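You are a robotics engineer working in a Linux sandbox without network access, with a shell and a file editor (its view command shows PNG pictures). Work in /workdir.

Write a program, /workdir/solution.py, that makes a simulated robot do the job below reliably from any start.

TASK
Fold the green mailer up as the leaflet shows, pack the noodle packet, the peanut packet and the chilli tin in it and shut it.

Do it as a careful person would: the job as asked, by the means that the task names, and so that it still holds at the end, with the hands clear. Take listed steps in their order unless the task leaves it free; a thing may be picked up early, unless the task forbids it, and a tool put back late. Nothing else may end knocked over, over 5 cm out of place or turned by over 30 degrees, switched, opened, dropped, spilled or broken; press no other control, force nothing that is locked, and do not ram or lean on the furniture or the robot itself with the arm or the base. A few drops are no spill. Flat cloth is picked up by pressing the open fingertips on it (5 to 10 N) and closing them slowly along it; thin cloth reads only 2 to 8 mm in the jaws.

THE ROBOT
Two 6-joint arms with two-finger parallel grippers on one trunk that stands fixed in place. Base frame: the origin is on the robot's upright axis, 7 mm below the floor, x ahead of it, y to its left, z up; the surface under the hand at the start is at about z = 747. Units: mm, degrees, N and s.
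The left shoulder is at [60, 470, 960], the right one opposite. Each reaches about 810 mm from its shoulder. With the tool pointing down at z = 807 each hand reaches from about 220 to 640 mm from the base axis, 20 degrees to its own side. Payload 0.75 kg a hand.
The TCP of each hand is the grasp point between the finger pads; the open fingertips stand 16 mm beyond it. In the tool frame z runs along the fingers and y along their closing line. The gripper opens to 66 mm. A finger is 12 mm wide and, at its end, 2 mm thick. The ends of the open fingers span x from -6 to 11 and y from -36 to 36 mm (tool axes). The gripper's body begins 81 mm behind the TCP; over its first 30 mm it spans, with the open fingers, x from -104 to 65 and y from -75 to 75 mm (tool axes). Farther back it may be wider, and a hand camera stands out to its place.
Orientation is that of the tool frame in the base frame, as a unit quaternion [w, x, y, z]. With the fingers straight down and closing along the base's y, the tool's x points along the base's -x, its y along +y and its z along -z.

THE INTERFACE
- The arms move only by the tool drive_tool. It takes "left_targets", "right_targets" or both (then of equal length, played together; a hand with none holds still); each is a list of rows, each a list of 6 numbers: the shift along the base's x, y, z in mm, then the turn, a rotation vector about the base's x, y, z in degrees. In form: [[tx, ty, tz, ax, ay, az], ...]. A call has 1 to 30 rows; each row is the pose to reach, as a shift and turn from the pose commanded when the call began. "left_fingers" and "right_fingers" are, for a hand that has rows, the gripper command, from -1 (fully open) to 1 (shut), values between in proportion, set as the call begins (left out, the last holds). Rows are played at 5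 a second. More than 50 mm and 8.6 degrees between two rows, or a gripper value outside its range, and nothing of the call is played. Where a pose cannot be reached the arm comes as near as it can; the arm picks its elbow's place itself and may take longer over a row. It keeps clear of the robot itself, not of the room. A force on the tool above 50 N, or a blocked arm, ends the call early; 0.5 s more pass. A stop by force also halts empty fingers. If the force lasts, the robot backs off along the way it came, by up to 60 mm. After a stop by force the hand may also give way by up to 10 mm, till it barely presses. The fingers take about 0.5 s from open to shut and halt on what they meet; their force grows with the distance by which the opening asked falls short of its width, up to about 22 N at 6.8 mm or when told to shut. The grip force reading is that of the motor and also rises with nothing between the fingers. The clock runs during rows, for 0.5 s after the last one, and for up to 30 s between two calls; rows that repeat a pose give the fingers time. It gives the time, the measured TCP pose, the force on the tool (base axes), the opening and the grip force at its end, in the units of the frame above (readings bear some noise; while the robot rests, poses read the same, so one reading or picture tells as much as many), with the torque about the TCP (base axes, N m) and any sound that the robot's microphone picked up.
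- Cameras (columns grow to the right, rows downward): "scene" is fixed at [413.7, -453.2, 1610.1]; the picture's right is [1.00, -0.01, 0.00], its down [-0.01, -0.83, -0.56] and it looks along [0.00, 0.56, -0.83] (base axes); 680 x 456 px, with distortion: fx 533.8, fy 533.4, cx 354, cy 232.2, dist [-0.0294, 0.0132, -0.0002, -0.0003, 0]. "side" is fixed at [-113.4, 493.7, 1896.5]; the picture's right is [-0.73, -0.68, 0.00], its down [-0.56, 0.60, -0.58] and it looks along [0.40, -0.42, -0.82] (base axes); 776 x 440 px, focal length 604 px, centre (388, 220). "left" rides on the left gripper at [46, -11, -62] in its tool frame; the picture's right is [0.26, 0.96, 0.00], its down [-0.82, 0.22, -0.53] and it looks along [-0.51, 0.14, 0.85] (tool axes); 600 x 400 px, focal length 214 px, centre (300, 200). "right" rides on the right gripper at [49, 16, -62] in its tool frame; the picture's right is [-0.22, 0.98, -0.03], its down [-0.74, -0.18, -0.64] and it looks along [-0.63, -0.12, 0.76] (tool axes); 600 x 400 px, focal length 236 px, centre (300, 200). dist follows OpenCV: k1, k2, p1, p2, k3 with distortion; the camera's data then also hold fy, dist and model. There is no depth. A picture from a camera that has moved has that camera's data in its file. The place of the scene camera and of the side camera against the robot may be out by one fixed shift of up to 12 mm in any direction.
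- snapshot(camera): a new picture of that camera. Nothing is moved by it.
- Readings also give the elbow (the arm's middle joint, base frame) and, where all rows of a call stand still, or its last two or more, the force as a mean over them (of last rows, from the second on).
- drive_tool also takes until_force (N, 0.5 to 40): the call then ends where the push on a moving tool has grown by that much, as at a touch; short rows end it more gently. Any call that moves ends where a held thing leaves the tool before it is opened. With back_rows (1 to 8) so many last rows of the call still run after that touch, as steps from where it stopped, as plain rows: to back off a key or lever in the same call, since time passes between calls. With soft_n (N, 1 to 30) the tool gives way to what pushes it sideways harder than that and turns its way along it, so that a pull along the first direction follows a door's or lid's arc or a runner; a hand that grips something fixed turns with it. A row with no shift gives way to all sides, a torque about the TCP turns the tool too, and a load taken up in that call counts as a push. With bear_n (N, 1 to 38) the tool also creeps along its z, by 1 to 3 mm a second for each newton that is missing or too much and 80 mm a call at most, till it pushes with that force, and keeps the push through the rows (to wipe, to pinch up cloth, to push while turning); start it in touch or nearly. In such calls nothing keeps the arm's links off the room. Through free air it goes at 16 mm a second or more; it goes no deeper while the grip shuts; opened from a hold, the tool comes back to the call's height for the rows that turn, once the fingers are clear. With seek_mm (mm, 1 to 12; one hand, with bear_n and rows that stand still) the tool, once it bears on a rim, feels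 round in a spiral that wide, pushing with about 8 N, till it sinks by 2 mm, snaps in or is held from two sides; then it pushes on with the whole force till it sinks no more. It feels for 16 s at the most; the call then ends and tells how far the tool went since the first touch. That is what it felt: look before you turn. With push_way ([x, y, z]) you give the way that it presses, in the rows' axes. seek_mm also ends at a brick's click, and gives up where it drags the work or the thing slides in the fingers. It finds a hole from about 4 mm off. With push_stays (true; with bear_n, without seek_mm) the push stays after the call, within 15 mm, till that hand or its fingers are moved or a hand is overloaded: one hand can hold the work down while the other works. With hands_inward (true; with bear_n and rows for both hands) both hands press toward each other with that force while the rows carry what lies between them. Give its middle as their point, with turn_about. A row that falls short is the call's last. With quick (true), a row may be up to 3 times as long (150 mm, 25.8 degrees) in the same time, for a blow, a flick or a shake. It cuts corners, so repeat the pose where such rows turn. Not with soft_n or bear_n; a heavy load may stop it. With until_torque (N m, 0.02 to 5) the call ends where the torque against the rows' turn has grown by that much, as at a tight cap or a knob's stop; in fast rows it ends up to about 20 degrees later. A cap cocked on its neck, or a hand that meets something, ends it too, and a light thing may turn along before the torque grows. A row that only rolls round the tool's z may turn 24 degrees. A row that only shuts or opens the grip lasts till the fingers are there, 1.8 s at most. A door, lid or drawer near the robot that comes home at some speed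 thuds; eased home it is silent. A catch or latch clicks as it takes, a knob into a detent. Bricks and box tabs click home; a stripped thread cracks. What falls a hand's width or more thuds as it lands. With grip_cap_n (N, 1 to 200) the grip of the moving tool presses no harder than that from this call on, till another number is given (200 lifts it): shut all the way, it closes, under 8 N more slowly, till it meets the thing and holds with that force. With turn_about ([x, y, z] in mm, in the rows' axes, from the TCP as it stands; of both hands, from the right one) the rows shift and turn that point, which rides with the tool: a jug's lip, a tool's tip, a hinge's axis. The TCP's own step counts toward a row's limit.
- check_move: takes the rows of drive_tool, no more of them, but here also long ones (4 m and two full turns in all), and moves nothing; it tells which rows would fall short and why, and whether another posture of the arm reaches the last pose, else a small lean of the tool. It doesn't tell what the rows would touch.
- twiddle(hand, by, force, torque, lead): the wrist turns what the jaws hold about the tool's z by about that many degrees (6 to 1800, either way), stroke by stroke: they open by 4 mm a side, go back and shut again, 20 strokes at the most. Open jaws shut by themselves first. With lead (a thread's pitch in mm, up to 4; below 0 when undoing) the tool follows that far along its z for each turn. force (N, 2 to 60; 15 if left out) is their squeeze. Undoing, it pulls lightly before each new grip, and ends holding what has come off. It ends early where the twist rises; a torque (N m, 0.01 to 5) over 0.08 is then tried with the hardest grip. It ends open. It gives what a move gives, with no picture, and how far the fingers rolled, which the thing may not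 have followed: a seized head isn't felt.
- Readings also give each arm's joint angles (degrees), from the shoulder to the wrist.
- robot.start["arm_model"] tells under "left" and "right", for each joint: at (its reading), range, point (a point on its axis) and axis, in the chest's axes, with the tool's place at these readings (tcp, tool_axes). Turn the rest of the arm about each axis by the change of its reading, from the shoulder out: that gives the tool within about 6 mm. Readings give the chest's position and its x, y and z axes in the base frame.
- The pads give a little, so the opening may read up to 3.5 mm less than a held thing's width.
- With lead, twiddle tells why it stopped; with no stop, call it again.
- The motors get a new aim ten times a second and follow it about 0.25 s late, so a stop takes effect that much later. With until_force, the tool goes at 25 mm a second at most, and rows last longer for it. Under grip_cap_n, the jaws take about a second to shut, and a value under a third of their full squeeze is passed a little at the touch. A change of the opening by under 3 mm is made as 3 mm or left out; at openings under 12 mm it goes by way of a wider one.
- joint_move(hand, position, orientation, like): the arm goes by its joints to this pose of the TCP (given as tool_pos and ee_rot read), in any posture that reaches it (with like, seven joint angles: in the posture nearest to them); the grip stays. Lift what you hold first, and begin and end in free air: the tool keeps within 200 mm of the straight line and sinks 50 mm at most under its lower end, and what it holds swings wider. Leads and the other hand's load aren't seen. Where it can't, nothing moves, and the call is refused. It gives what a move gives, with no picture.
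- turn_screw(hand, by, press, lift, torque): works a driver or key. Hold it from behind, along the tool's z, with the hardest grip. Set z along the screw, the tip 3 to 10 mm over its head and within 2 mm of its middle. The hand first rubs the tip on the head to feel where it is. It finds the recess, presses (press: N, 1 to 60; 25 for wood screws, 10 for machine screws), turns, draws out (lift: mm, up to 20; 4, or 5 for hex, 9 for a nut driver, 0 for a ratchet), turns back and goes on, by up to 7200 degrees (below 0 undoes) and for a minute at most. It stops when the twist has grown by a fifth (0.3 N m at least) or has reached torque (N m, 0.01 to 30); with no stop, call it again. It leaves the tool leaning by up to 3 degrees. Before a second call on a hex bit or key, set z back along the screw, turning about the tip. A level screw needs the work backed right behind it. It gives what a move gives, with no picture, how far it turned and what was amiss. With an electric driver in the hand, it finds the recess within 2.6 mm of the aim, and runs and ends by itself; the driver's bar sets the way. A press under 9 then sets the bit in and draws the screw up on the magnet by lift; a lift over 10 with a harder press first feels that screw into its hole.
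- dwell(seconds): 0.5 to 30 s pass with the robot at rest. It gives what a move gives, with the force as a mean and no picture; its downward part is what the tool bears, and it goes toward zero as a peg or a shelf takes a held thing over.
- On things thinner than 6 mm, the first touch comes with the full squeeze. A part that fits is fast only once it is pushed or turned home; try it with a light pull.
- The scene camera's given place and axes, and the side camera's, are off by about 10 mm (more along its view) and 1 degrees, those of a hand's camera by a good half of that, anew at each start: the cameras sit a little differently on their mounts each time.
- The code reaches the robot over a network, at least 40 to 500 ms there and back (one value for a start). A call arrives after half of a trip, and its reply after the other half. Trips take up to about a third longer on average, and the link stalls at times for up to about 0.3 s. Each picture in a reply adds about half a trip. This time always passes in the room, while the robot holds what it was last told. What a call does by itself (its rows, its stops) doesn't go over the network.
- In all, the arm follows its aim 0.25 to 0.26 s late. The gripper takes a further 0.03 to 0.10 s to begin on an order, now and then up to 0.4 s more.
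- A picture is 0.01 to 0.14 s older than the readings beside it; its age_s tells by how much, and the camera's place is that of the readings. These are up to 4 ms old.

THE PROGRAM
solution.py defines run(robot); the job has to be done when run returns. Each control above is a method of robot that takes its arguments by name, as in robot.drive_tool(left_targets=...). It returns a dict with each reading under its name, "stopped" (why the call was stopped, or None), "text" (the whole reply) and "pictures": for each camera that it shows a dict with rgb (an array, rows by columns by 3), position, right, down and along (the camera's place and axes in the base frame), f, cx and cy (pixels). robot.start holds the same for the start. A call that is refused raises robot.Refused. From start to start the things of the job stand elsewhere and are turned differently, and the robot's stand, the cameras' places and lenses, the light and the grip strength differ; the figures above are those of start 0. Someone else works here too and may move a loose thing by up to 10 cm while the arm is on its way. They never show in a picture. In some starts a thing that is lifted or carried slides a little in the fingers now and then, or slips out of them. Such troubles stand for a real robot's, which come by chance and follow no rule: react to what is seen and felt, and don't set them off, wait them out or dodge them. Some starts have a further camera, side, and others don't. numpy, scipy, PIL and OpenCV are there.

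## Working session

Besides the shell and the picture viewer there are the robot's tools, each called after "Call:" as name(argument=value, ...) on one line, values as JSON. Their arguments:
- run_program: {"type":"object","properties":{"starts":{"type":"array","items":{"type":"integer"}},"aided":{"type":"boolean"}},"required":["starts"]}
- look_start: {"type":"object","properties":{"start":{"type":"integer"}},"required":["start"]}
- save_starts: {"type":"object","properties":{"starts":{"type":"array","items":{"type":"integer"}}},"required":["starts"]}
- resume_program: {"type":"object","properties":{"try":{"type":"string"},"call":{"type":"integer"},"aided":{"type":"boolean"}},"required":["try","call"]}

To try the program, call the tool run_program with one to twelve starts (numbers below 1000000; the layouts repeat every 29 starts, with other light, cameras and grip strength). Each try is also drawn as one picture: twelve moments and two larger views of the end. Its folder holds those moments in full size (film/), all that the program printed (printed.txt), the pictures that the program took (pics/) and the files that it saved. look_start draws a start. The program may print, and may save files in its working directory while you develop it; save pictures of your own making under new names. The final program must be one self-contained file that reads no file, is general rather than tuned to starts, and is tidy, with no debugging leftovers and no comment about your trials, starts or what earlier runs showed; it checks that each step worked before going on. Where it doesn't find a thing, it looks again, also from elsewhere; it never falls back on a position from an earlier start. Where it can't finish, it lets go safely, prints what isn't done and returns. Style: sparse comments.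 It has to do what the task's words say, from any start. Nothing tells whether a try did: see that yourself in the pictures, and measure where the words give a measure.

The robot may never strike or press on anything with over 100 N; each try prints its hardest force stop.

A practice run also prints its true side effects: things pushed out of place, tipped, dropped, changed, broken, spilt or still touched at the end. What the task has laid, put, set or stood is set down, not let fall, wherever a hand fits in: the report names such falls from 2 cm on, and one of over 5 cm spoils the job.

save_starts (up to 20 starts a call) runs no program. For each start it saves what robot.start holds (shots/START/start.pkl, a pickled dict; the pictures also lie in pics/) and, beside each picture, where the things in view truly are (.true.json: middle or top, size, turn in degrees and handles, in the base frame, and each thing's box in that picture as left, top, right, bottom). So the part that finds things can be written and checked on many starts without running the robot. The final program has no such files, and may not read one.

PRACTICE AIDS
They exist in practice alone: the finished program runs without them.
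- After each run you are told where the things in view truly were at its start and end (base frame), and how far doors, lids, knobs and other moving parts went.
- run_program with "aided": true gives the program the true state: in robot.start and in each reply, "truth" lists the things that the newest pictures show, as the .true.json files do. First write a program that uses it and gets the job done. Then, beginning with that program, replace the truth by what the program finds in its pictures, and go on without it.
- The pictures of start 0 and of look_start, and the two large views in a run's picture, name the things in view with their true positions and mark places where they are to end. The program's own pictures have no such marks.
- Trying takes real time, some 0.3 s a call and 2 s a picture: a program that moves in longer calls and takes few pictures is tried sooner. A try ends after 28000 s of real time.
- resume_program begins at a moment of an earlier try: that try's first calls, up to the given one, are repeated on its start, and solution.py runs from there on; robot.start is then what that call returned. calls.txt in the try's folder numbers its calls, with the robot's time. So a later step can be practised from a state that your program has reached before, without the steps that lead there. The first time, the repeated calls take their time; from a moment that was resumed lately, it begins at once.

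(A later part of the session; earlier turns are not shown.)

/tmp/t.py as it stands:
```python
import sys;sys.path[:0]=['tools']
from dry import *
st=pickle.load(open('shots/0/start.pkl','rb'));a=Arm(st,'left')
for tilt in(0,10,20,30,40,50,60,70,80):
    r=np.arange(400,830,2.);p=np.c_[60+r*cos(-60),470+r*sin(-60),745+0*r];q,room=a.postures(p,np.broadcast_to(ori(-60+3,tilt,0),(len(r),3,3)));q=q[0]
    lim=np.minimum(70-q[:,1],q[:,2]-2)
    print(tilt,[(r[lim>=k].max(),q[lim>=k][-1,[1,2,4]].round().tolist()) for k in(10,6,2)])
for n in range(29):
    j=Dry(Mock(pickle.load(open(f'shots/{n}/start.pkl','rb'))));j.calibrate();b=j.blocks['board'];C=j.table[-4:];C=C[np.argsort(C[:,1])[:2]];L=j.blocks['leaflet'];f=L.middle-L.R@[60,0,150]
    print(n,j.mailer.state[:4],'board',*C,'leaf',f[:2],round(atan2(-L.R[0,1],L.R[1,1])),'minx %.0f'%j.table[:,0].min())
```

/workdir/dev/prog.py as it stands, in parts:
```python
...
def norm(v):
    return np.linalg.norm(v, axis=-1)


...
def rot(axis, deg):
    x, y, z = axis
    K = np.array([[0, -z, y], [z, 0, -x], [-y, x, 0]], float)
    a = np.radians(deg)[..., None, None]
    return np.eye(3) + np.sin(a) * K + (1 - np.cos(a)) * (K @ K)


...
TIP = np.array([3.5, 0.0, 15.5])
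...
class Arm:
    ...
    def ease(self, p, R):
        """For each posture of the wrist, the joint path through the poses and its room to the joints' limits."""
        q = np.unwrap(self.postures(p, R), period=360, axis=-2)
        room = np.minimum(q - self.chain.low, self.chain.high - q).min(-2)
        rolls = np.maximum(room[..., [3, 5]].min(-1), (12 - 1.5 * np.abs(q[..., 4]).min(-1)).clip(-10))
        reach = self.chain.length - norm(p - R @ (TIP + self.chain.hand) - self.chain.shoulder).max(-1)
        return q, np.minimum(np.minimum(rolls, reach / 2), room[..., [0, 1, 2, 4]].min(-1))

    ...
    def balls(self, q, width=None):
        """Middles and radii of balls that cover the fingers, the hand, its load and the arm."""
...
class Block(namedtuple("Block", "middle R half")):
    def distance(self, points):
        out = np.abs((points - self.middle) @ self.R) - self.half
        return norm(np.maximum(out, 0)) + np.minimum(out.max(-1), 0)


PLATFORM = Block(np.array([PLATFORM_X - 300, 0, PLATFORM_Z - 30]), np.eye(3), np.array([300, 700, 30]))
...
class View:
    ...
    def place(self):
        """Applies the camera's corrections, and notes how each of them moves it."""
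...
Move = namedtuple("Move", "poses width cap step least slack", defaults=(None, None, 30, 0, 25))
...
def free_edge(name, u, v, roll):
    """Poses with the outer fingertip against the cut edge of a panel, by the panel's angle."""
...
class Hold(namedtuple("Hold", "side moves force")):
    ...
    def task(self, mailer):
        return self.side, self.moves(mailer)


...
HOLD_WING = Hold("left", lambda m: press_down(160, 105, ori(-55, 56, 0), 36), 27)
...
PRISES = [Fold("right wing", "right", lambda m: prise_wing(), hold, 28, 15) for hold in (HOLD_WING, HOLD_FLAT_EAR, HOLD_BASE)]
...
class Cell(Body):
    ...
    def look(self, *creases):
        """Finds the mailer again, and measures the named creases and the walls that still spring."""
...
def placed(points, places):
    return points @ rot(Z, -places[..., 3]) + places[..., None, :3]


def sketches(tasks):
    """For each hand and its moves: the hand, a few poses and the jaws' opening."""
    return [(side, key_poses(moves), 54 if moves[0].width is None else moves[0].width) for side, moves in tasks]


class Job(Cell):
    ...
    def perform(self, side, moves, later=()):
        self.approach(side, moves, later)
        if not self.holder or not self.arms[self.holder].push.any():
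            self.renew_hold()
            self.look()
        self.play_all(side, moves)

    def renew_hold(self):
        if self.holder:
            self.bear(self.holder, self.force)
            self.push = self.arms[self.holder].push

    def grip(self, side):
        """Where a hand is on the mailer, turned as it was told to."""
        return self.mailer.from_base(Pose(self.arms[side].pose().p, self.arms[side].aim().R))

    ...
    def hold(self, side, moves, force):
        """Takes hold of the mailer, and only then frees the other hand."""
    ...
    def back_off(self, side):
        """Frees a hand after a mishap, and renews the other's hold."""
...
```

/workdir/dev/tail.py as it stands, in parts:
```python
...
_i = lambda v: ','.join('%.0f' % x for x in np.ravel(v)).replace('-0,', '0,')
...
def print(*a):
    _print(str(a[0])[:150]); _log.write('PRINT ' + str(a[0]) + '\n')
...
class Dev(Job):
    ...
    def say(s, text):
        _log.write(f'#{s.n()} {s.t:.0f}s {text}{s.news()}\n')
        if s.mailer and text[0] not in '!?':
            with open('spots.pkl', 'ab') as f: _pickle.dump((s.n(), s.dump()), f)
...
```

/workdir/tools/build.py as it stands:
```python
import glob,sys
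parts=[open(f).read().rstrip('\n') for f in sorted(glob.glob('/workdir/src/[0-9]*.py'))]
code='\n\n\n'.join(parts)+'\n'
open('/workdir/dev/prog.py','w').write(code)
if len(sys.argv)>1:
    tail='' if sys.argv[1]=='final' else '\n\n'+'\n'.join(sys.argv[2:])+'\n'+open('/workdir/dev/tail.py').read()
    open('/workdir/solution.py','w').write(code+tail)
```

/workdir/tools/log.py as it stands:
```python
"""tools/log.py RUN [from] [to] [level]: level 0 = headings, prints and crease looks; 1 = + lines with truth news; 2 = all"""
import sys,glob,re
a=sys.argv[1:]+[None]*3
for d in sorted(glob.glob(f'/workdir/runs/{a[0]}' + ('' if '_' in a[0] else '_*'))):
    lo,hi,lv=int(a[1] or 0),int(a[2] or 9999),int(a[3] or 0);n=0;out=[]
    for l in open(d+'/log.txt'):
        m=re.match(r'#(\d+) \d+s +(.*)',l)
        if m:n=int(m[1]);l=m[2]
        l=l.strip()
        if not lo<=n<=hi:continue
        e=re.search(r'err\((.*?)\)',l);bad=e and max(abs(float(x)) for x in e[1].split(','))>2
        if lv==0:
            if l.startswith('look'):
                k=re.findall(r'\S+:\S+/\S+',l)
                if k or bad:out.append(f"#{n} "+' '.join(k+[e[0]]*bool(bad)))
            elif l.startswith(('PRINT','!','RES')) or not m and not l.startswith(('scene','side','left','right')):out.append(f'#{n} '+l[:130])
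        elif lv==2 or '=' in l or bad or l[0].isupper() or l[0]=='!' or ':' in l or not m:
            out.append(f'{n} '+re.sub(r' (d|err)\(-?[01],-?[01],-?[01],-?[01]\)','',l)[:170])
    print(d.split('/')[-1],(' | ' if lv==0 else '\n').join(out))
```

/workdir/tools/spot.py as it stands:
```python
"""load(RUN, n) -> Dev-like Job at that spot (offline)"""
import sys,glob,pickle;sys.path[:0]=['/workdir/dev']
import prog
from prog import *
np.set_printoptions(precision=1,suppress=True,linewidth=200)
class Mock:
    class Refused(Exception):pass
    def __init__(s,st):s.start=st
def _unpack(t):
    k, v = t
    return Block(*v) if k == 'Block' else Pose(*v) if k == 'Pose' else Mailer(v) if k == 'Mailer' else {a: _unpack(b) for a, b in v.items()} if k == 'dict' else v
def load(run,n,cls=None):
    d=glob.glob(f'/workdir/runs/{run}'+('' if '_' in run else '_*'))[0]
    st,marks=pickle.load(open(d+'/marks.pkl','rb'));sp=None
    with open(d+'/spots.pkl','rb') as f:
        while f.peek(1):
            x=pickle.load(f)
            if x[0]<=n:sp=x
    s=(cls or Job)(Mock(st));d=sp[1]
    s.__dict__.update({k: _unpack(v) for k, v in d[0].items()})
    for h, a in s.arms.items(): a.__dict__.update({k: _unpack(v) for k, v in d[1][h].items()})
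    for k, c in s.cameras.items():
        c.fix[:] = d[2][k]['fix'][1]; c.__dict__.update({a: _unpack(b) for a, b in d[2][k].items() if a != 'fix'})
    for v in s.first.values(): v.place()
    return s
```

```bash
cd /workdir && cat > /tmp/a.py <<'E'
import sys; sys.path.insert(0,'/workdir/tools')
from spot import *
def why(j,place,side,moves):
    side,keys,width=sketches([(side,moves)])[0]
    arm=j.arms[side]
    q, room = arm.ease(placed(keys.p, place), rot(Z, place[..., 3:]) @ keys.R)
    middles, radii = arm.balls(q[0], width)
    p,R=placed(keys.p, place), rot(Z, place[..., 3:]) @ keys.R
    reach = arm.chain.length - norm(p - R @ (TIP + arm.chain.hand) - arm.chain.shoulder).max(-1)
    return f"room{room} reach {reach:.0f} q{q[room.argmax(),-1]} "+' '.join(f"{k[:4]}{(b.distance(middles)-radii).min():.0f}" for k,b in j.blocks.items() if (b.distance(middles)-radii).min()<30)
if __name__=='__main__':
  for run,n in (('160_start42',70),('160_start57',73),('160_start37',109),('160_start52',66),('160_start45',57)):
    j=load(run,n);print(run,j.mailer.state[:4],j.grip('left').p)
    for f in PRISES:print('  ',why(j,j.mailer.state[:4],*f.hold.task(j.mailer)))
E
cp /tmp/a.py tools/why.py; python3 /tmp/a.py; python3 tools/log.py 160_start42 50 112 2 | cut -c1-150
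```

```text
160_start42 [ 342.1 -198.5  746.8   -0.9] [ 85.7 114.7   5.2]
   room[7. 7.] reach 56 q[ 49.1  63.   60.8  89.2   5.9 -88. ] pean28
   room[15.6 15.6] reach 101 q[  51.3   54.4   78.4  122.3   13.7 -126.6] 
   room[17.5 17.5] reach 105 q[  60.9   52.5   79.8   98.6   13.4 -104.7] 
160_start57 [ 381.3 -204.5  746.9   -2.9] [ 88.5 117.6   6.1]
   room[-3. -3.] reach 19 q[ 47.5  73.   39.8  37.5  14.8 -42.3] 
   room[9.4 9.4] reach 66 q[ 49.   60.6  65.   83.4  15.5 -94.3] boar30
   room[13. 13.] reach 78 q[ 58.   57.   70.2  74.3  17.6 -87.8] 
160_start37 [ 402.  -273.1  746.3   12.2] [ 89.7 114.9   6.6]
   room[-11.5 -11.5] reach 2 q[ 53.3  81.5  21.2 -21.1  26.3  27.8] 
   room[4.2 4.2] reach 40 q[ 56.5  65.8  52.8 -25.6  11.1  30.2] boar19 nood14
   room[-0.8 -6.9] reach 19 q[64.5 70.8 39.9  1.7 21.9  0.7] 
160_start52 [ 340.3 -210.5  734.8    4.3] [164.4 106.3   6. ]
   room[6.8 6.8] reach 63 q[  53.6   63.2   63.5 -145.6    4.7  147.8] boar22 pean21
   room[14.5 14.5] reach 105 q[  56.4   55.5   79.3  155.5   10.9 -157.8] boar26
   room[14.7 14.7] reach 98 q[  66.    55.3   76.7  108.5    7.  -112.4] plat30
160_start45 [ 329.5 -231.8  741.5   17.2] [162.  104.4   6.3]
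   room[12. 12.] reach 86 q[  60.8   58.    73.4 -104.7   17.3  119.3] boar22 pean22
   room[17.3 17.3] reach 116 q[  65.3   52.7   83.8 -122.9   14.5  135. ] boar28 pean28
   room[12.9 12.9] reach 79 q[ 73.7  57.1  71.  -74.1   8.9  83.3] plat-9 mast15
160_start42 50 go1 r(68,172,72) e(0,1,2) L(1,2,-2) w66
51 r(-50,149,68) e(0,-2,-2) L(-1,-4,3) w0 M=367,-216,746,-12,0
53 look (364,-217,747,-12) d(3,0,0,-1)
54 go1 r(24,-223,213) e(0,0,0) L(0,0,-2) w0
55 go1 l(65,211,72) e(-1,-1,2) L(1,0,-1) w66
56 l(-6,206,68) e(0,1,-2) L(0,0,0) w0 M=344,-224,746,0,0
58 look (342,-224,747,-0) d(3,4,0,-1)
58 CREASE right wing
58 PLACE (412,-187,747,3)
59 go1 l(-4,664,213) e(1,0,0) L(-2,0,1) w0
60 go1 r(37,-239,69) e(-1,0,-1) L(-1,0,2) w0
61 r(32,-205,70) e(0,0,-0) L(1,1,-2) w0 M=344,-198,746,0,0
63 look (342,-198,747,-1) d(0,-11,0,1)
65 go2 l(84,113,33) e(-4,-3,2) L(-3,6,4) w0
66 look (342,-199,747,-1)
67 l(88,116,8) e(0,0,2) L(-12,16,7) w36
68 l(87,116,6) e(-1,0,-2) L(0,0,-17) w36
69 l(86,115,5) e(-1,-1,-0) L(3,-4,-33) w36 F39
70 look (342,-199,747,-1)
72 go2 r(186,-106,45) e(-1,1,1) L(4,1,-3) w0
73 r(185,-108,3) e(-2,0,-1) L(0,0,-3) w66
74 r(188,-105,6) e(1,0,-1) L(-1,3,1) w52 M=346,-198,746,1,0 Rwing=4
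75 r(184,-108,3) e(-3,0,-1) L(1,0,-2) w66 Rwing=1
76 r(184,-103,2) e(-3,3,-2) L(-2,2,-1) w55 M=345,-196,746,1,0
77 r(185,-93,44) e(-2,4,-2) L(0,1,1) w34 M=345,-191,746,3,0
78 r(186,-113,72) e(-1,-1,-0) L(2,1,-2) w66
79 go1 r(-9,-100,276) e(1,0,-0) L(-1,-1,3) w66
81 look (343,-192,747,2) d(1,7,0,3) Rwing:-0/0
81 PLACE (400,-194,747,4)
82 l(89,100,7) e(0,-2,2) L(-6,9,5) w36
83 l(84,110,33) e(0,-2,0) L(5,-7,-4) w36
85 go2 l(18,632,214) e(1,0,1) L(1,0,-2) w36
86 go1 r(139,136,72) e(-1,1,2) L(3,2,-2) w66
87 r(165,108,68) e(0,0,-2) L(1,1,-0) w0 M=355,-196,746,-3,0
89 look (352,-197,747,-4) d(0,3,0,1)
90 go1 r(3,-243,213) e(0,0,0) L(0,0,-0) w0
92 go2 l(84,113,33) e(-4,-3,3) L(-6,9,2) w36
94 look (353,-196,747,-4)
95 l(88,115,9) e(0,-1,3) L(3,-3,-3) w36
96 l(87,116,6) e(0,1,-3) L(-17,20,-8) w36
97 l(86,114,5) e(-1,-1,-0) L(9,-10,-35) w36 F42
99 look (353,-196,747,-4)
100 go1 r(186,-107,45) e(-1,1,1) L(0,0,-0) w0
101 r(186,-107,3) e(-1,0,-1) L(0,0,-2) w66
102 r(189,-108,7) e(2,-3,-0) L(-2,3,1) w47 Rwing=3
103 r(185,-110,3) e(-2,-2,-1) L(0,1,-2) w66 Rwing=1
104 r(186,-104,2) e(-1,1,-2) L(-4,1,-0) w50 M=356,-194,746,-1,0
105 r(189,-104,43) e(2,-8,-2) L(0,4,-0) w33 M=358,-194,757,0,7 Lfe=6 Louter=7 Lbe=7 lid=3 Lwing=4 Rwing=14
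106 r(186,-112,72) e(-1,0,-1) L(0,0,1) w66 M=358,-194,746,0,0 Lfe=1 Louter=0 Lbe=-0 lid=0 Lwing=1 Rwing=-0
107 go1 r(70,-119,244) e(0,0,-1) L(-1,-1,3) w66
109 look (355,-195,747,-1) d(3,1,0,2) Rwing:0/-0
110 l(77,98,7) e(0,-3,2) L(-2,3,-1) w36
111 l(72,109,33) e(0,-1,0) L(-3,4,2) w36
112 go1 l(89,116,34) e(2,0,3) L(17,-22,-12) w36
```

```bash
cd /workdir && tail -qn1 runs/160_start{52,42,2,61}/printed.txt; python3 tools/log.py 160_start52 185 215 2 | cut -c1-150; cat dev/t.py | head -20
```

```text
marks 0:0 1:48 2:174 sim 550 real 851
marks 0:0 1:49 sim 362 real 514
marks 0:0 1:54 2:129 3:170 sim 360 real 542
marks 0:0 1:51 sim 117 real 119
160_start52 185 r(77,-70,99) e(0,0,-0) L(0,0,-1) w2 M=401,-205,736,9,0 back=77
187 look (403,-204,735,9) d(-2,-1,0,0)
189 go2 l(19,114,32) e(1,0,2) L(-3,7,4) w63
190 l(18,114,8) e(0,0,2) L(-1,2,0) w40
191 l(18,115,5) e(0,1,-2) L(-1,2,-13) w40
192 l(19,115,5) e(0,0,-0) L(-1,2,-27) w40 F38
193 r(79,-70,99) e(0,0,0) L(0,0,-0) w2
194 r(81,-160,142) e(-1,-1,-1) L(0,0,-1) w28 Rwing=10
196 look (403,-205,735,9)
199 go3 r(-91,30,43) e(0,0,-1) L(0,0,2) w28
200 r(-91,29,3) e(0,-1,-1) L(-2,-1,-1) w66
201 r(-91,28,6) e(-2,-2,-2) L(6,2,1) w55 front=4
202 r(-91,30,3) e(0,0,-1) L(-1,-1,2) w65 front=1
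203 r(-92,28,2) e(-3,-2,-2) L(6,2,-5) w50
204 r(-70,28,50) e(8,-2,4) L(-3,-3,5) w24 M=404,-205,736,10,0
204 PRINT folding the front: the fingers lost their hold
205 r(-83,27,103) e(0,-1,-0) L(0,1,-2) w66
206 l(19,114,5) e(0,0,-0) L(-1,3,-24) w40 F44
207 go1 r(-188,-50,247) e(0,1,1) L(1,1,-2) w66
210 look (407,-205,735,10) d(3,0,0,1) front:0/0
212 go2 r(-90,31,45) e(1,1,1) L(0,0,-2) w66
213 r(-90,29,3) e(0,-1,-1) L(-1,0,-3) w66
214 r(-91,28,5) e(-3,-2,-2) L(6,2,-3) w54
215 r(-91,28,3) e(-1,-2,-1) L(-3,-2,3) w66
def TRY(j):
    side = OTHER[j.holder]; j.clicks = 0
    def res(k):
        j.view('scene'); j.say(f"RES {k} " + " ".join("%.1f" % j.A.get(n, 0) for n in ("front", "back", side + " outer", side + " top", side + " inner")) + ' ' + j.hand(side))
    for _ in range(5):
        j.act(side, Move([astride(side, 0, -7, 20)] * 2, 23))
        j.act(side, Move([astride(side, 0, t, 20) for t in (-7, -7, -7, -5, -3, 0, 0, 0)], 0)); res('sq')
        if j.arms[side].width < 10: break
    for cap, down in ((200, 10), (200, 20), (14, 20), (10, 20), (8, 22)):
        j.act(side, Move([astride(side, down, t, 20) for t in (0, 0, 0, 4, 8, 8)], 0, cap)); res(f'back {cap} {down}')
        j.act(side, Move([astride(side, down, t, 20) for t in (8, 8, 4, 0, -4, -7, -7, -7)], 0)); res('fwd')
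        if j.clicks >= 2: break
```

```bash
cd /workdir && cat > dev/t.py <<'E'
def TRY(j):
    front = j.mailer['back'] > 40
    name = 'front' if front else 'right wing'
    e0 = free_edge("front", -119.4, 30, 90) if front else free_edge("right wing", 187, -136.1, -90)
    for tilt, press, inw, cap in ((7, 22, 3, 2), (3, 22, 3, 2), (0, 22, 3, 2), (12, 22, 3, 2), (18, 22, 3, 2), (-4, 22, 3, 2), (7, 6, 3, 2), (3, 6, 3, 2), (0, 6, 3, 2), (12, 6, 3, 2),
                                  (7, 22, 1, 1), (3, 22, 1, 1), (12, 22, 1, 1), (7, 6, 7, 7), (3, 6, 7, 7), (0, 6, 7, 7)):
        edge = lambda *a, **k: e0(*a, **k, tilt=tilt)
        o = []
        def act(m):
            j.act('right', m); a = j.arms['right']; L = rot(Z, -j.mailer['yaw']) @ a.load()
            o.append(f"{j.A.get(name, 0):.1f}(w{a.width:.0f} L{L[0 if front else 1]:.0f})")
        try:
            j.renew_hold(); j.look()
            j.perform('right', [Move([edge(0, out=4, up=up) for up in (40, 15, 8, 2.5)] + [edge(0, 0, down, 4) for down in (1, 3)], 66)])
            act(Move([edge(0, inw, down) for down in (3, 2, 1, 1, 3, 6, min(13, press), press, press, press, press, press)], 22, cap))
            act(Move([edge(0, inw, down) for down in (min(press, 13), 5, 3, 2, 1)] + [edge(a, inw) for a in (0, 1, 2, 3, 4, 5)]))
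            act(Move([edge(a, inw) for a in (7, 9, 11)]))
            act(Move([edge(11, out=4)] * 3 + [edge(5, out=6, up=40)], 66))
        except Stuck as e:
            o.append(str(e)[:40]); j.back_off('right')
        j.say(f"RES t{tilt} p{press} i{inw} c{cap}: " + ' '.join(o))
        if j.A.get(name, 0) > 4: break
E
python3 tools/build.py dev "RESUME=('160',2)" "$(cat dev/t.py)"
```

```text
(no output)
```

Call:
resume_program(try="160_start52", call=210, aided=true)

```text
start 52: the program ran to its end; ended at 620 s after 146 calls; force stops 0; side effects: kit box left side is still touched; picture: runs/161_start52/film.png
truly, at the start (base frame, mm): green mailer middle [381.0, -203.0, 736.0], turned -108.0 degrees; noodle packet middle [372.0, 103.0, 752.0], turned 166.0 degrees; green mailer inside top [385.0, -205.0, 737.0], turned -108.0 degrees; peanut packet middle [482.0, 85.0, 751.0], turned 81.0 degrees; chilli tin middle [584.0, 59.0, 750.0], turned -57.0 degrees; small goods board middle [474.0, 94.0, 738.0], turned -107.0 degrees; green mailer left inner wall middle [440.0, -18.0, 736.0], turned to 0.0 degrees (shut 90.0, open 0.0); green mailer left front ear middle [333.0, -67.0, 736.0], turned to -0.0 degrees (shut 90.0, open 0.0); green mailer left wall top middle [430.0, -51.0, 736.0], turned to 0.0 degrees (shut 90.0, open 0.0); green mailer left outer wall middle [419.0, -84.0, 736.0], turned to -0.0 degrees (shut 90.0, open 0.0); green mailer front wall middle [298.0, -177.0, 736.0], turned to 0.0 degrees (shut 90.0, open 0.0); green mailer right outer wall middle [343.0, -322.0, 736.0], turned to -0.0 degrees (shut 90.0, open 0.0); green mailer right front ear middle [264.0, -286.0, 736.0], turned to -0.0 degrees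 (shut 90.0, open 0.0); green mailer back wall middle [465.0, -230.0, 736.0], turned to -0.0 degrees (shut 90.0, open 0.0); green mailer right wall top middle [332.0, -356.0, 736.0], turned to 0.0 degrees (shut 90.0, open 0.0); green mailer right back ear middle [429.0, -339.0, 736.0], turned to 0.0 degrees (shut 90.0, open 0.0)
truly, at the end (base frame, mm): green mailer middle [441.0, -207.0, 736.0], turned -72.0 degrees; noodle packet middle [372.0, 103.0, 752.0], turned 166.0 degrees; green mailer inside top [445.0, -206.0, 737.0], turned -72.0 degrees; peanut packet middle [482.0, 85.0, 751.0], turned 81.0 degrees; chilli tin middle [584.0, 59.0, 750.0], turned -57.0 degrees; green mailer left outer wall middle [402.0, -88.0, 736.0], turned to -0.0 degrees (shut 90.0, open 0.0); green mailer left wall top middle [391.0, -55.0, 736.0], turned to 0.8 degrees (shut 90.0, open 0.0); green mailer left back ear middle [466.0, -78.0, 765.0], turned to -0.7 degrees (shut 90.0, open 0.0); green mailer front wall middle [357.0, -235.0, 736.0], turned to 0.0 degrees (shut 90.0, open 0.0); green mailer left inner wall middle [380.0, -23.0, 736.0], turned to 0.0 degrees (shut 90.0, open 0.0); green mailer left front ear middle [323.0, -125.0, 736.0], turned to 1.3 degrees (shut 90.0, open 0.0); green mailer left lid wing middle [487.0, -81.0, 851.0], turned to -0.0 degrees (shut 90.0, open 0.0); green mailer back wall middle [501.0, -187.0, 766.0], turned to 76.6 degrees (shut 90.0, open 0.0); green mailer right front ear middle [394.0, -343.0, 736.0], turned to 0.0 degrees (shut 90.0, open 0.0); green mailer lid middle [520.0, -181.0, 851.0], turned to 0.8 degrees (shut 90.0, open 0.0); small goods board middle [474.0, 94.0, 738.0], turned -107.0 degrees
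truly, parts that move: green mailer left inner wall turns from 90 (shut) to 0 (open) degrees: 0 at the start, 0 to 0.1 on the way, 0 at the end; green mailer left front ear turns from 90 (shut) to 0 (open) degrees: -0 at the start, -0 to 1.7 on the way, 1.3 at the end; green mailer left wall top turns from 90 (shut) to 0 (open) degrees: 0 at the start, 0 to 0.9 on the way, 0.8 at the end; green mailer left outer wall turns from 90 (shut) to 0 (open) degrees: -0 at the start, -0.1 to 2.7 on the way, -0 at the end; green mailer front wall turns from 90 (shut) to 0 (open) degrees: 0 at the start, 0 to 9.7 on the way, 0 at the end; green mailer right outer wall turns from 90 (shut) to 0 (open) degrees: -0 at the start, -0.1 to 0.1 on the way, 0 at the end; green mailer right front ear turns from 90 (shut) to 0 (open) degrees: -0 at the start, -0 to 0.1 on the way, 0 at the end; green mailer back wall turns from 90 (shut) to 0 (open) degrees: -0 at the start, -0.1 to 88.6 on the way, 76.6 at the end
marks 0:0 1:48 2:210 3:356 sim 620 real 421
```

```bash
cd /workdir; grep "RES" runs/161_start52/log.txt | cut -d' ' -f3- | cut -c1-150
```

```text
RESUMED 160_start52 off 0.4
RES t7 p22 i3 c2: -0.0(w54 L7) 4.0(w54 L8) 7.3(w54 L6) 0.1(w66 L2)
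RES t3 p22 i3 c2: -0.0(w57 L4) 4.3(w55 L8) 6.7(w55 L7) 0.3(w66 L-4)
RES t0 p22 i3 c2: -0.0(w44 L6) -0.0(w21 L0) -0.0(w21 L0) -0.0(w66 L2)
RES t12 p22 i3 c2: -0.0(w50 L8) 4.1(w51 L6) 7.8(w51 L4) 0.0(w66 L1)
RES t18 p22 i3 c2: -0.0(w39 L9) 5.9(w29 L9) 9.7(w26 L7) 0.0(w66 L2)
RES t-4 p22 i3 c2: 0.0(w31 L-8) 0.0(w20 L-2) 0.0(w20 L-1) 0.0(w66 L0)
RES t7 p6 i3 c2: -0.0(w57 L1) 3.9(w54 L5) 7.3(w54 L3) 0.1(w66 L-0)
RES t3 p6 i3 c2: 0.1(w56 L4) 3.9(w56 L6) 0.6(w43 L3) 0.6(w66 L-1)
RES t0 p6 i3 c2: -0.0(w48 L3) 0.0(w21 L-1) 0.0(w21 L-2) 0.0(w66 L-0)
RES t12 p6 i3 c2: -0.0(w54 L4) 4.0(w54 L4) 6.9(w54 L3) 0.2(w66 L3)
RES t7 p22 i1 c1: -0.0(w50 L8) 3.4(w50 L5) 0.2(w42 L1) 0.2(w66 L0)
RES t3 p22 i1 c1: 0.0(w56 L2) 1.0(w43 L3) 1.0(w22 L0) 1.0(w66 L-0)
RES t12 p22 i1 c1: -0.0(w47 L8) 4.0(w38 L8) 7.4(w30 L6) 0.1(w66 L-0)
RES t7 p6 i7 c7: -0.0(w50 L11) 4.6(w48 L12) 8.3(w47 L10) 0.1(w66 L-3)
RES t3 p6 i7 c7: -0.0(w56 L8) 4.1(w49 L12) 8.3(w47 L12) 0.0(w66 L0)
RES t0 p6 i7 c7: -0.0(w34 L9) 0.0(w23 L0) 0.0(w23 L-2) 0.0(w66 L-1)
```

```bash
cd /workdir && cat > dev/t.py <<'E'
def TRY(j):
    front = j.mailer['back'] > 40
    name = 'front' if front else 'right wing'
    e0 = free_edge("front", -119.4, 30, 90) if front else free_edge("right wing", 187, -136.1, -90)
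    if not front: j.hold(*HOLD_WING.task(j.mailer), 27)
    for tilt, t2, press, inw, cap in ((7, 7, 6, 5, 4), (12, 12, 6, 5, 4), (16, 16, 6, 5, 4), (21, 21, 6, 5, 4), (12, 24, 6, 5, 4), (12, 12, 6, 3, 2), (16, 16, 6, 3, 2), (21, 21, 6, 3, 2), (12, 24, 6, 3, 2),
                                      (27, 27, 6, 3, 2), (21, 21, 22, 3, 2), (7, 7, 6, 7, 7), (12, 12, 6, 7, 7), (16, 16, 6, 7, 7)):
        edge = lambda a, *b, **k: e0(a, *b, **k, tilt=np.interp(a, (2, 9), (tilt, t2)))
        o = []
        def act(m):
            j.act('right', m); a = j.arms['right']; L = rot(Z, -j.mailer['yaw']) @ a.load()
            o.append(f"{j.A.get(name, 0):.1f}(w{a.width:.0f} L{L[0 if front else 1]:.0f})")
        try:
            j.renew_hold(); j.look(); m0 = j.M.copy()
            j.perform('right', [Move([edge(0, out=4, up=up) for up in (40, 15, 8, 2.5)] + [edge(0, 0, down, 4) for down in (1, 3)], 66)])
            act(Move([edge(0, inw, down) for down in (3, 2, 1, 1, 3, 6, 6, *[13, 22, 22, 22, 22, 22, 13] * (press > 6), 4, 3, 2, 1)] + [edge(a, inw) for a in (0, 1, 2, 4, 6, 8, 10, 12)], 22, cap))
            for _ in range(3): act(Move([edge(12, inw)] * 5))
            j.act('right', Move([edge(12, out=4)] * 3 + [edge(5, out=6, up=40)], 66))
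        except Stuck as e:
            o.append(str(e)[:40]); j.back_off('right')
        j.say(f"RES t{tilt}-{t2} p{press} i{inw} c{cap}: " + ' '.join(o) + f' moved {_i((j.M - m0)[[0, 1, 3]])};')
        if j.A.get(name, 0) > 4: break
E
python3 tools/build.py dev "RESUME=('160',2)" "$(cat dev/t.py)"
```

```text
(no output)
```

Call:
resume_program(try="160_start52", call=210, aided=true)

```text
start 52: the program ran to its end; ended at 632 s after 142 calls; force stops 0; side effects: kit box left side is still touched; picture: runs/162_start52/film.png
truly, at the start (base frame, mm): green mailer middle [381.0, -203.0, 736.0], turned -108.0 degrees; noodle packet middle [372.0, 103.0, 752.0], turned 166.0 degrees; green mailer inside top [385.0, -205.0, 737.0], turned -108.0 degrees; peanut packet middle [482.0, 85.0, 751.0], turned 81.0 degrees; chilli tin middle [584.0, 59.0, 750.0], turned -57.0 degrees; small goods board middle [474.0, 94.0, 738.0], turned -107.0 degrees; green mailer left inner wall middle [440.0, -18.0, 736.0], turned to 0.0 degrees (shut 90.0, open 0.0); green mailer left front ear middle [333.0, -67.0, 736.0], turned to -0.0 degrees (shut 90.0, open 0.0); green mailer left wall top middle [430.0, -51.0, 736.0], turned to 0.0 degrees (shut 90.0, open 0.0); green mailer left outer wall middle [419.0, -84.0, 736.0], turned to -0.0 degrees (shut 90.0, open 0.0); green mailer front wall middle [298.0, -177.0, 736.0], turned to 0.0 degrees (shut 90.0, open 0.0); green mailer right outer wall middle [343.0, -322.0, 736.0], turned to -0.0 degrees (shut 90.0, open 0.0); green mailer right front ear middle [264.0, -286.0, 736.0], turned to -0.0 degrees (shut 90.0, open 0.0); green mailer back wall middle [465.0, -230.0, 736.0], turned to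 -0.0 degrees (shut 90.0, open 0.0); green mailer right wall top middle [332.0, -356.0, 736.0], turned to 0.0 degrees (shut 90.0, open 0.0); green mailer right back ear middle [429.0, -339.0, 736.0], turned to 0.0 degrees (shut 90.0, open 0.0)
truly, at the end (base frame, mm): green mailer middle [449.0, -201.0, 736.0], turned -66.0 degrees; noodle packet middle [372.0, 103.0, 752.0], turned 166.0 degrees; green mailer inside top [453.0, -199.0, 737.0], turned -66.0 degrees; peanut packet middle [482.0, 85.0, 751.0], turned 81.0 degrees; chilli tin middle [584.0, 59.0, 750.0], turned -57.0 degrees; green mailer left outer wall middle [398.0, -87.0, 736.0], turned to -0.0 degrees (shut 90.0, open 0.0); green mailer left back ear middle [461.0, -69.0, 765.0], turned to -1.3 degrees (shut 90.0, open 0.0); green mailer left wall top middle [383.0, -55.0, 736.0], turned to 0.8 degrees (shut 90.0, open 0.0); green mailer left inner wall middle [369.0, -24.0, 736.0], turned to 0.0 degrees (shut 90.0, open 0.0); green mailer front wall middle [369.0, -237.0, 736.0], turned to 0.0 degrees (shut 90.0, open 0.0); green mailer left front ear middle [323.0, -132.0, 736.0], turned to 1.3 degrees (shut 90.0, open 0.0); green mailer left lid wing middle [484.0, -69.0, 850.0], turned to -0.0 degrees (shut 90.0, open 0.0); green mailer back wall middle [508.0, -174.0, 766.0], turned to 75.4 degrees (shut 90.0, open 0.0); green mailer lid middle [527.0, -165.0, 850.0], turned to 0.8 degrees (shut 90.0, open 0.0); green mailer right front ear middle [418.0, -341.0, 736.0], turned to 0.0 degrees (shut 90.0, open 0.0); small goods board middle [474.0, 94.0, 738.0], turned -107.0 degrees
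truly, parts that move: green mailer left inner wall turns from 90 (shut) to 0 (open) degrees: 0 at the start, 0 to 0 on the way, 0 at the end; green mailer left front ear turns from 90 (shut) to 0 (open) degrees: -0 at the start, -0 to 1.6 on the way, 1.3 at the end; green mailer left wall top turns from 90 (shut) to 0 (open) degrees: 0 at the start, 0 to 0.9 on the way, 0.8 at the end; green mailer left outer wall turns from 90 (shut) to 0 (open) degrees: -0 at the start, -0 to 2.3 on the way, -0 at the end; green mailer front wall turns from 90 (shut) to 0 (open) degrees: 0 at the start, 0 to 11.1 on the way, 0 at the end; green mailer right outer wall turns from 90 (shut) to 0 (open) degrees: -0 at the start, -0.1 to 0.6 on the way, 0 at the end; green mailer right front ear turns from 90 (shut) to 0 (open) degrees: -0 at the start, -0 to 0.1 on the way, 0 at the end; green mailer back wall turns from 90 (shut) to 0 (open) degrees: -0 at the start, -0 to 77.3 on the way, 75.4 at the end
marks 0:0 1:48 2:210 3:352 sim 632 real 406
```

Call:
resume_program(try="160_start42", call=63, aided=true)

```text
start 42: the program ran to its end; ended at 217 s after 52 calls; force stops 0; side effects: kit box lid is still touched; kit box left dust is still touched; picture: runs/163_start42/film.png
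truly, at the start (base frame, mm): green mailer middle [422.0, -213.0, 745.0], turned -123.0 degrees; noodle packet middle [393.0, 122.0, 761.0], turned 150.0 degrees; green mailer inside top [425.0, -215.0, 747.0], turned -123.0 degrees; peanut packet middle [482.0, 99.0, 761.0], turned 68.0 degrees; chilli tin middle [546.0, 89.0, 760.0], turned 112.0 degrees; green mailer front wall middle [348.0, -165.0, 745.0], turned to 0.0 degrees (shut 90.0, open 0.0); green mailer right front ear middle [286.0, -262.0, 745.0], turned to -0.0 degrees (shut 90.0, open 0.0); green mailer right outer wall middle [354.0, -318.0, 745.0], turned to -0.0 degrees (shut 90.0, open 0.0); green mailer right wall top middle [335.0, -347.0, 745.0], turned to 0.0 degrees (shut 90.0, open 0.0); green mailer back wall middle [496.0, -261.0, 745.0], turned to -0.0 degrees (shut 90.0, open 0.0); green mailer right back ear middle [432.0, -356.0, 745.0], turned to 0.0 degrees (shut 90.0, open 0.0); green mailer right inner wall middle [316.0, -376.0, 745.0], turned to 0.0 degrees (shut 90.0, open 0.0); green mailer left front ear middle [411.0, -69.0, 745.0], turned to -0.0 degrees (shut 90.0, open 0.0); green mailer left outer wall middle [490.0, -108.0, 745.0], turned to -0.0 degrees (shut 90.0, open 0.0); green mailer left back ear middle [557.0, -163.0, 745.0], turned to 0.0 degrees (shut 90.0, open 0.0); green mailer left wall top middle [509.0, -79.0, 745.0], turned to 0.0 degrees (shut 90.0, open 0.0)
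truly, at the end (base frame, mm): green mailer middle [353.0, -203.0, 746.0], turned -85.0 degrees; noodle packet middle [393.0, 122.0, 761.0], turned 150.0 degrees; green mailer inside top [357.0, -202.0, 747.0], turned -85.0 degrees; peanut packet middle [482.0, 99.0, 761.0], turned 68.0 degrees; chilli tin middle [546.0, 89.0, 760.0], turned 112.0 degrees; green mailer left lid wing middle [517.0, -83.0, 745.0], turned to 0.0 degrees (shut 90.0, open 0.0); green mailer right lid wing middle [536.0, -292.0, 748.0], turned to 5.5 degrees (shut 90.0, open 0.0); green mailer left back ear middle [429.0, -81.0, 746.0], turned to 0.4 degrees (shut 90.0, open 0.0); green mailer lid middle [526.0, -187.0, 745.0], turned to 0.0 degrees (shut 90.0, open 0.0); green mailer back wall middle [440.0, -195.0, 746.0], turned to -0.1 degrees (shut 90.0, open 0.0); green mailer right back ear middle [449.0, -310.0, 746.0], turned to 0.0 degrees (shut 90.0, open 0.0); green mailer tuck flap middle [609.0, -180.0, 746.0], turned to 0.0 degrees (shut 90.0, open 0.0); green mailer left outer wall middle [342.0, -78.0, 746.0], turned to 0.3 degrees (shut 90.0, open 0.0); green mailer left wall top middle [339.0, -43.0, 746.0], turned to -0.0 degrees (shut 90.0, open 0.0); green mailer left inner wall middle [336.0, -9.0, 746.0], turned to 0.0 degrees (shut 90.0, open 0.0); green mailer right outer wall middle [363.0, -327.0, 746.0], turned to -0.0 degrees (shut 90.0, open 0.0)
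truly, parts that move: green mailer front wall turns from 90 (shut) to 0 (open) degrees: 0 at the start, 0 to 0 on the way, -0 at the end; green mailer right front ear turns from 90 (shut) to 0 (open) degrees: -0 at the start, -0 to -0 on the way, 0 at the end; green mailer right outer wall turns from 90 (shut) to 0 (open) degrees: -0 at the start, -0 to -0 on the way, -0 at the end; green mailer right wall top turns from 90 (shut) to 0 (open) degrees: 0 at the start, 0 to 0 on the way, 0 at the end; green mailer back wall turns from 90 (shut) to 0 (open) degrees: -0 at the start, -0.1 to -0 on the way, -0.1 at the end; green mailer right back ear turns from 90 (shut) to 0 (open) degrees: 0 at the start, 0 to 0 on the way, 0 at the end; green mailer right inner wall turns from 90 (shut) to 0 (open) degrees: 0 at the start, 0 to 0 on the way, -0 at the end; green mailer left front ear turns from 90 (shut) to 0 (open) degrees: -0 at the start, -0 to -0 on the way, 0 at the end
marks 0:0 1:49 2:63 3:115 sim 217 real 164
```

```bash
cd /workdir; grep -h "RES" runs/162_*/log.txt runs/163_*/log.txt | cut -d' ' -f4- | cut -d';' -f1
```

```text
160_start52 off 0.4
t7-7 p6 i5 c4: 8.5(w55 L4) 8.9(w55 L8) 8.9(w55 L8) 8.9(w55 L8) moved 1,0,0
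t12-12 p6 i5 c4: 1.6(w52 L5) 0.0(w28 L1) 0.0(w22 L2) 0.0(w22 L2) moved 2,0,0
t16-16 p6 i5 c4: 0.2(w36 L-2) 0.2(w24 L0) 0.2(w24 L0) 0.2(w24 L0) moved 4,1,1
t21-21 p6 i5 c4: 0.5(w39 L1) 0.5(w24 L3) 0.5(w24 L3) 0.5(w24 L3) moved 3,0,2
t12-24 p6 i5 c4: 0.0(w38 L7) 0.0(w23 L1) 0.0(w23 L1) 0.0(w23 L1) moved 3,0,1
t12-12 p6 i3 c2: 8.6(w56 L1) -0.0(w28 L0) -0.0(w22 L-1) -0.0(w22 L-1) moved 1,0,0
t16-16 p6 i3 c2: 1.0(w34 L2) 1.0(w23 L3) 1.0(w23 L3) 1.0(w23 L3) moved 4,1,1
t21-21 p6 i3 c2: 0.1(w36 L3) 0.1(w21 L3) 0.1(w21 L3) 0.1(w21 L3) moved 2,0,1
t12-24 p6 i3 c2: 0.7(w20 L4) 0.7(w20 L3) 0.7(w20 L3) 0.7(w20 L3) moved 1,0,1
t27-27 p6 i3 c2: 0.5(w30 L4) 0.5(w21 L6) 0.5(w21 L6) 0.5(w21 L6) moved 2,0,0
t21-21 p22 i3 c2: 0.0(w20 L4) 0.0(w20 L3) 0.0(w20 L3) 0.0(w20 L2) moved 7,2,2
t7-7 p6 i7 c7: 9.3(w51 L8) 9.3(w51 L8) 9.3(w49 L9) 9.4(w48 L10) moved 3,1,2
t12-12 p6 i7 c7: 9.4(w45 L10) 9.7(w44 L13) 9.7(w43 L13) 9.7(w43 L13) moved 5,2,1
t16-16 p6 i7 c7: 10.2(w47 L9) 10.2(w47 L9) 11.0(w46 L10) 11.1(w45 L11) moved 7,2,2
160_start42 off 0.2
t7-7 p6 i5 c4: 13.4(w45 L5) 14.6(w43 L6) 14.6(w43 L6) 14.6(w43 L6) moved 1,4,1
t12-12 p6 i5 c4: 14.6(w49 L5) 14.6(w49 L5) 14.6(w49 L5) 14.6(w49 L5) moved 2,-1,1
t16-16 p6 i5 c4: 12.5(w55 L4) 12.5(w55 L4) 12.5(w55 L4) 12.5(w55 L4) moved 2,-3,1
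t21-21 p6 i5 c4: 16.3(w51 L6) 16.3(w51 L6) 16.3(w51 L6) 16.3(w51 L6) moved 2,-3,1
t12-24 p6 i5 c4: 17.2(w52 L5) 17.9(w52 L5) 18.0(w52 L5) 18.0(w52 L5) moved 2,-2,1
```

```bash
cd /workdir && python3 tools/log.py 160_start61 50 80 2 | cut -c1-220; grep -h "meet" runs/*/log.txt | cut -c1-260 | sort | uniq | tail -8; cat > /tmp/a.py <<'E'
import sys; sys.path.insert(0,'/workdir/tools')
from spot import *
import re
for d in sorted(glob.glob('/workdir/runs/1[4-6]*')):
  for l in open(d+'/log.txt'):
    if 'meet' in l and l[0]=='#':
        n=int(l.split()[0][1:])
        try:j=load(d.split('/')[-1],n)
        except Exception as e: continue
        for s,a in j.arms.items():
            o=[]
            for q in (a.q,a.q-a.offset,a.q_cmd-a.offset):
                m,r=a.balls(q);g=PLATFORM.distance(m)-r;o.append(f'{g.min():.0f}@{g.argmin()}{m[g.argmin()]}')
            if g.min()<40:print(d[14:],n,s,o,a.width)
E
python3 /tmp/a.py
```

```text
160_start61 50 go1 l(-233,321,174) e(1,0,0) L(2,-1,-2) w66
51 spot chilli (463,166,764) 1.33 err(-6,1,0,-54)
51 spot peanut (355,204,764) 1.13 err(-4,-1,0,1)
51 spot noodle (271,204,764) 1.32 err(-1,-1,-1,-2)
51 CAL bias 0.1 0.1 -0.6 -0.1
51 scene 14.4 0.2 -5.4 0.5 0.4 -0.7
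51 right -0.9 0.1 -0.2 2.1 0.7 -2.5 1.1 -5.2 1.2 -0.2 -0.1 -0.2
51 left -0.7 -0.1 0.1 1.8 0.6 -2.9 2.7 5.3 -4.8 0.5 0.3 0.3
51 side 3.4 -6.4 -10.2 0.4 -0.0 -0.3
51 STEP 1 raising the back wall
51 PLACE (296,-133,748,-12)
52 go1 l(65,212,71) e(-1,-1,1) L(-3,1,1) w66
53 l(-1,206,67) e(0,-1,-3) L(3,-1,-1) w0 M=280,-161,749,-19,0
56 look (280,-161,748,-19)
57 go1 l(-139,587,212) e(0,0,1) L(1,0,-2) w0
57 ! refused
58 ? right hand out of reach, approached as far as the arm can: row 27 (row 27: the arm would meet the robot's body; short by 4.0 mm and 2.0 degrees)
60 go2 r(-2,-240,70) e(1,0,0) L(-1,0,-1) w66
60 go3 r(-2,-240,70) e(1,0,0) L(-1,0,-1) w66
61 ? right hand out of reach, approached as far as the arm can: row 5 (row 5: the arm would meet the robot's body; short by 14.0 mm and 1.0 degrees)
61 r(-4,-240,70) e(0,0,0) L(0,0,0) w0
61 PRINT STUCK step 1: row 5 (row 5: the arm would meet the robot's body; short by 14.0 mm and 1.0 degrees)
62 r(-4,-240,70) e(0,0,0) L(0,0,-0) w0
63 r(1,-233,99) e(-1,0,-0) L(1,1,-1) w0
64 go1 r(148,-245,211) e(0,-1,-1) L(0,1,1) w0
64 PRINT marks 0:0 1:51 sim 117 real 119
PRINT folding the right wing: row 1 (row 1: the arm would meet the robot's body; short by 28.0 mm and 0.0 degrees)
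PRINT folding the right wing: row 1 (row 1: the arm would meet the robot's body; short by 28.0 mm and 3.0 degrees)
PRINT folding the right wing: row 1 (row 1: the arm would meet the robot's body; short by 29.0 mm and 0.0 degrees)
PRINT folding the right wing: row 1 (row 1: the arm would meet the robot's body; short by 30.0 mm and 0.0 degrees)
PRINT folding the right wing: row 15 (row 15: the arm would meet the robot's body; short by 4.0 mm and 1.0 degrees)
PRINT folding the right wing: row 16 (row 16: the arm would meet the robot's body; short by 5.0 mm and 1.0 degrees)
PRINT folding the right wing: row 4 (row 4: the arm would meet the robot's body; short by 9.0 mm and 1.0 degrees)
PRINT folding the right wing: row 5 (row 5: the arm would meet the robot's body; short by 7.0 mm and 1.0 degrees)
142_start18 78 left ['12@20[214.  -50.9 831.9]', '15@20[216.5 -54.5 834.1]', '11@20[213.1 -41.2 801.7]'] 59.8
142_start18 79 left ['12@20[214.  -50.9 831.9]', '15@20[216.5 -54.5 834.1]', '11@20[213.1 -41.2 801.7]'] 59.8
142_start18 80 left ['12@20[214.  -50.9 831.9]', '15@20[216.5 -54.5 834.1]', '11@20[213.1 -41.2 801.7]'] 59.8
142_start18 109 left ['11@20[213.3 -54.3 831.6]', '14@20[216.  -57.8 833.8]', '8@20[209.8 -37.6 783.4]'] 59.8
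142_start18 111 left ['11@20[213.3 -54.3 831.6]', '14@20[216.  -57.8 833.8]', '8@20[209.8 -37.6 783.4]'] 59.8
142_start18 331 left ['14@25[216.4   2.9 810.5]', '17@25[218.5  -0.4 812.3]', '9@25[208.2  23.1 767.7]'] 40.1
142_start18 333 left ['14@25[216.4   2.9 810.5]', '17@25[218.5  -0.4 812.3]', '9@25[208.2  23.1 767.7]'] 40.1
142_start18 335 left ['14@25[216.4   2.9 810.5]', '17@25[218.5  -0.4 812.3]', '9@25[208.2  23.1 767.7]'] 40.1
142_start22 94 right ['14@0[ 202.4 -476.   799.3]', '23@0[ 210.7 -479.   794.6]', '25@0[ 212.8 -479.   796.5]'] 0.0
142_start4 57 right ['4@20[ 185.6 -461.5  862.1]', '0@20[ 188.6 -462.2  857.7]', '2@20[ 190.  -462.2  859.1]'] 0.0
142_start4 75 left ['-4@20[ 198. -110.  838.]', '-3@20[ 199.2 -112.4  836.5]', '-0@25[201.7 -93.9 835.6]'] 60.1
142_start4 93 left ['-3@20[ 198.8 -108.2  837.5]', '-2@20[ 200.  -110.6  836. ]', '0@25[202.5 -92.1 834.9]'] 60.1
142_start4 94 left ['-3@20[ 198.6 -108.2  837.4]', '-2@20[ 199.8 -110.7  836. ]', '0@25[202.3 -92.2 834.9]'] 60.1
142_start4 95 left ['-3@20[ 198.6 -108.2  837.4]', '-2@20[ 199.8 -110.7  836. ]', '0@25[202.3 -92.2 834.9]'] 60.1
142_start4 101 left ['-3@20[ 198.7 -108.2  837.4]', '-2@20[ 199.9 -110.7  836. ]', '0@25[202.4 -92.2 834.8]'] 60.1
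142_start4 102 left ['-3@20[ 198.7 -108.2  837.4]', '-2@20[ 199.9 -110.7  836. ]', '0@25[202.4 -92.2 834.8]'] 60.1
142_start4 103 left ['-3@20[ 198.7 -108.2  837.4]', '-2@20[ 199.9 -110.7  836. ]', '0@25[202.4 -92.2 834.8]'] 60.1
142_start4 109 left ['-3@20[ 198.7 -108.3  837.5]', '-2@20[ 199.9 -110.7  836. ]', '0@25[202.4 -92.3 834.9]'] 60.1
142_start4 110 left ['-3@20[ 198.6 -108.3  837.4]', '-2@20[ 199.8 -110.7  836. ]', '0@25[202.3 -92.3 834.8]'] 60.1
142_start4 111 left ['-3@20[ 198.6 -108.3  837.4]', '-2@20[ 199.8 -110.7  836. ]', '0@25[202.3 -92.3 834.8]'] 60.1
142_start4 117 left ['-3@20[ 198.6 -108.3  837.4]', '-2@20[ 199.8 -110.7  836. ]', '0@25[202.3 -92.3 834.8]'] 60.1
142_start4 118 left ['-3@20[ 198.6 -108.3  837.4]', '-2@20[ 199.8 -110.7  836. ]', '0@25[202.3 -92.3 834.8]'] 60.1
142_start4 119 left ['-3@20[ 198.6 -108.3  837.4]', '-2@20[ 199.8 -110.7  836. ]', '0@25[202.3 -92.3 834.8]'] 60.1
142_start4 126 left ['-3@20[ 198.6 -108.3  837.4]', '-2@20[ 199.8 -110.7  836. ]', '0@25[202.3 -92.3 834.8]'] 60.1
154_start18 93 left ['35@20[237.2 -73.6 830.9]', '36@25[237.8 -52.4 814.3]', '29@20[230.8 -52.6 775. ]'] 59.8
154_start18 95 left ['35@20[237.2 -73.6 830.9]', '36@25[237.8 -52.4 814.3]', '29@20[230.8 -52.6 775. ]'] 59.8
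154_start18 97 left ['35@20[237.2 -73.6 830.9]', '36@25[237.8 -52.4 814.3]', '29@20[230.8 -52.6 775. ]'] 59.8
154_start18 152 left ['-19@25[174.7 -38.9 839.5]', '-16@25[175.1 -42.3 842. ]', '-11@19[188.1 -67.8 844.4]'] 59.8
154_start4 57 right ['4@20[ 184.1 -464.3  862.2]', '0@20[ 187.3 -465.1  857.8]', '2@20[ 188.8 -465.1  859.2]'] 0.0
157_start18 185 left ['26@20[228.1  22.7 829.5]', '27@25[228.9  42.9 811.6]', '11@25[212.2  64.5 772.4]'] 62.6
157_start18 187 left ['26@20[228.1  22.7 829.5]', '27@25[228.9  42.9 811.6]', '11@25[212.2  64.5 772.4]'] 62.6
157_start18 189 left ['26@20[228.1  22.7 829.5]', '27@25[228.9  42.9 811.6]', '11@25[212.2  64.5 772.4]'] 62.6
157_start18 336 left ['44@25[246.4 -65.  808.9]', '46@25[248.2 -68.2 810.8]', '37@25[232.3 -41.4 752.7]'] 40.1
160_start61 61 right ['12@0[ 199.7 -385.3  822.5]', '15@0[ 203.1 -388.6  821.4]', '17@0[ 204.9 -387.4  823.6]'] 0.0
```

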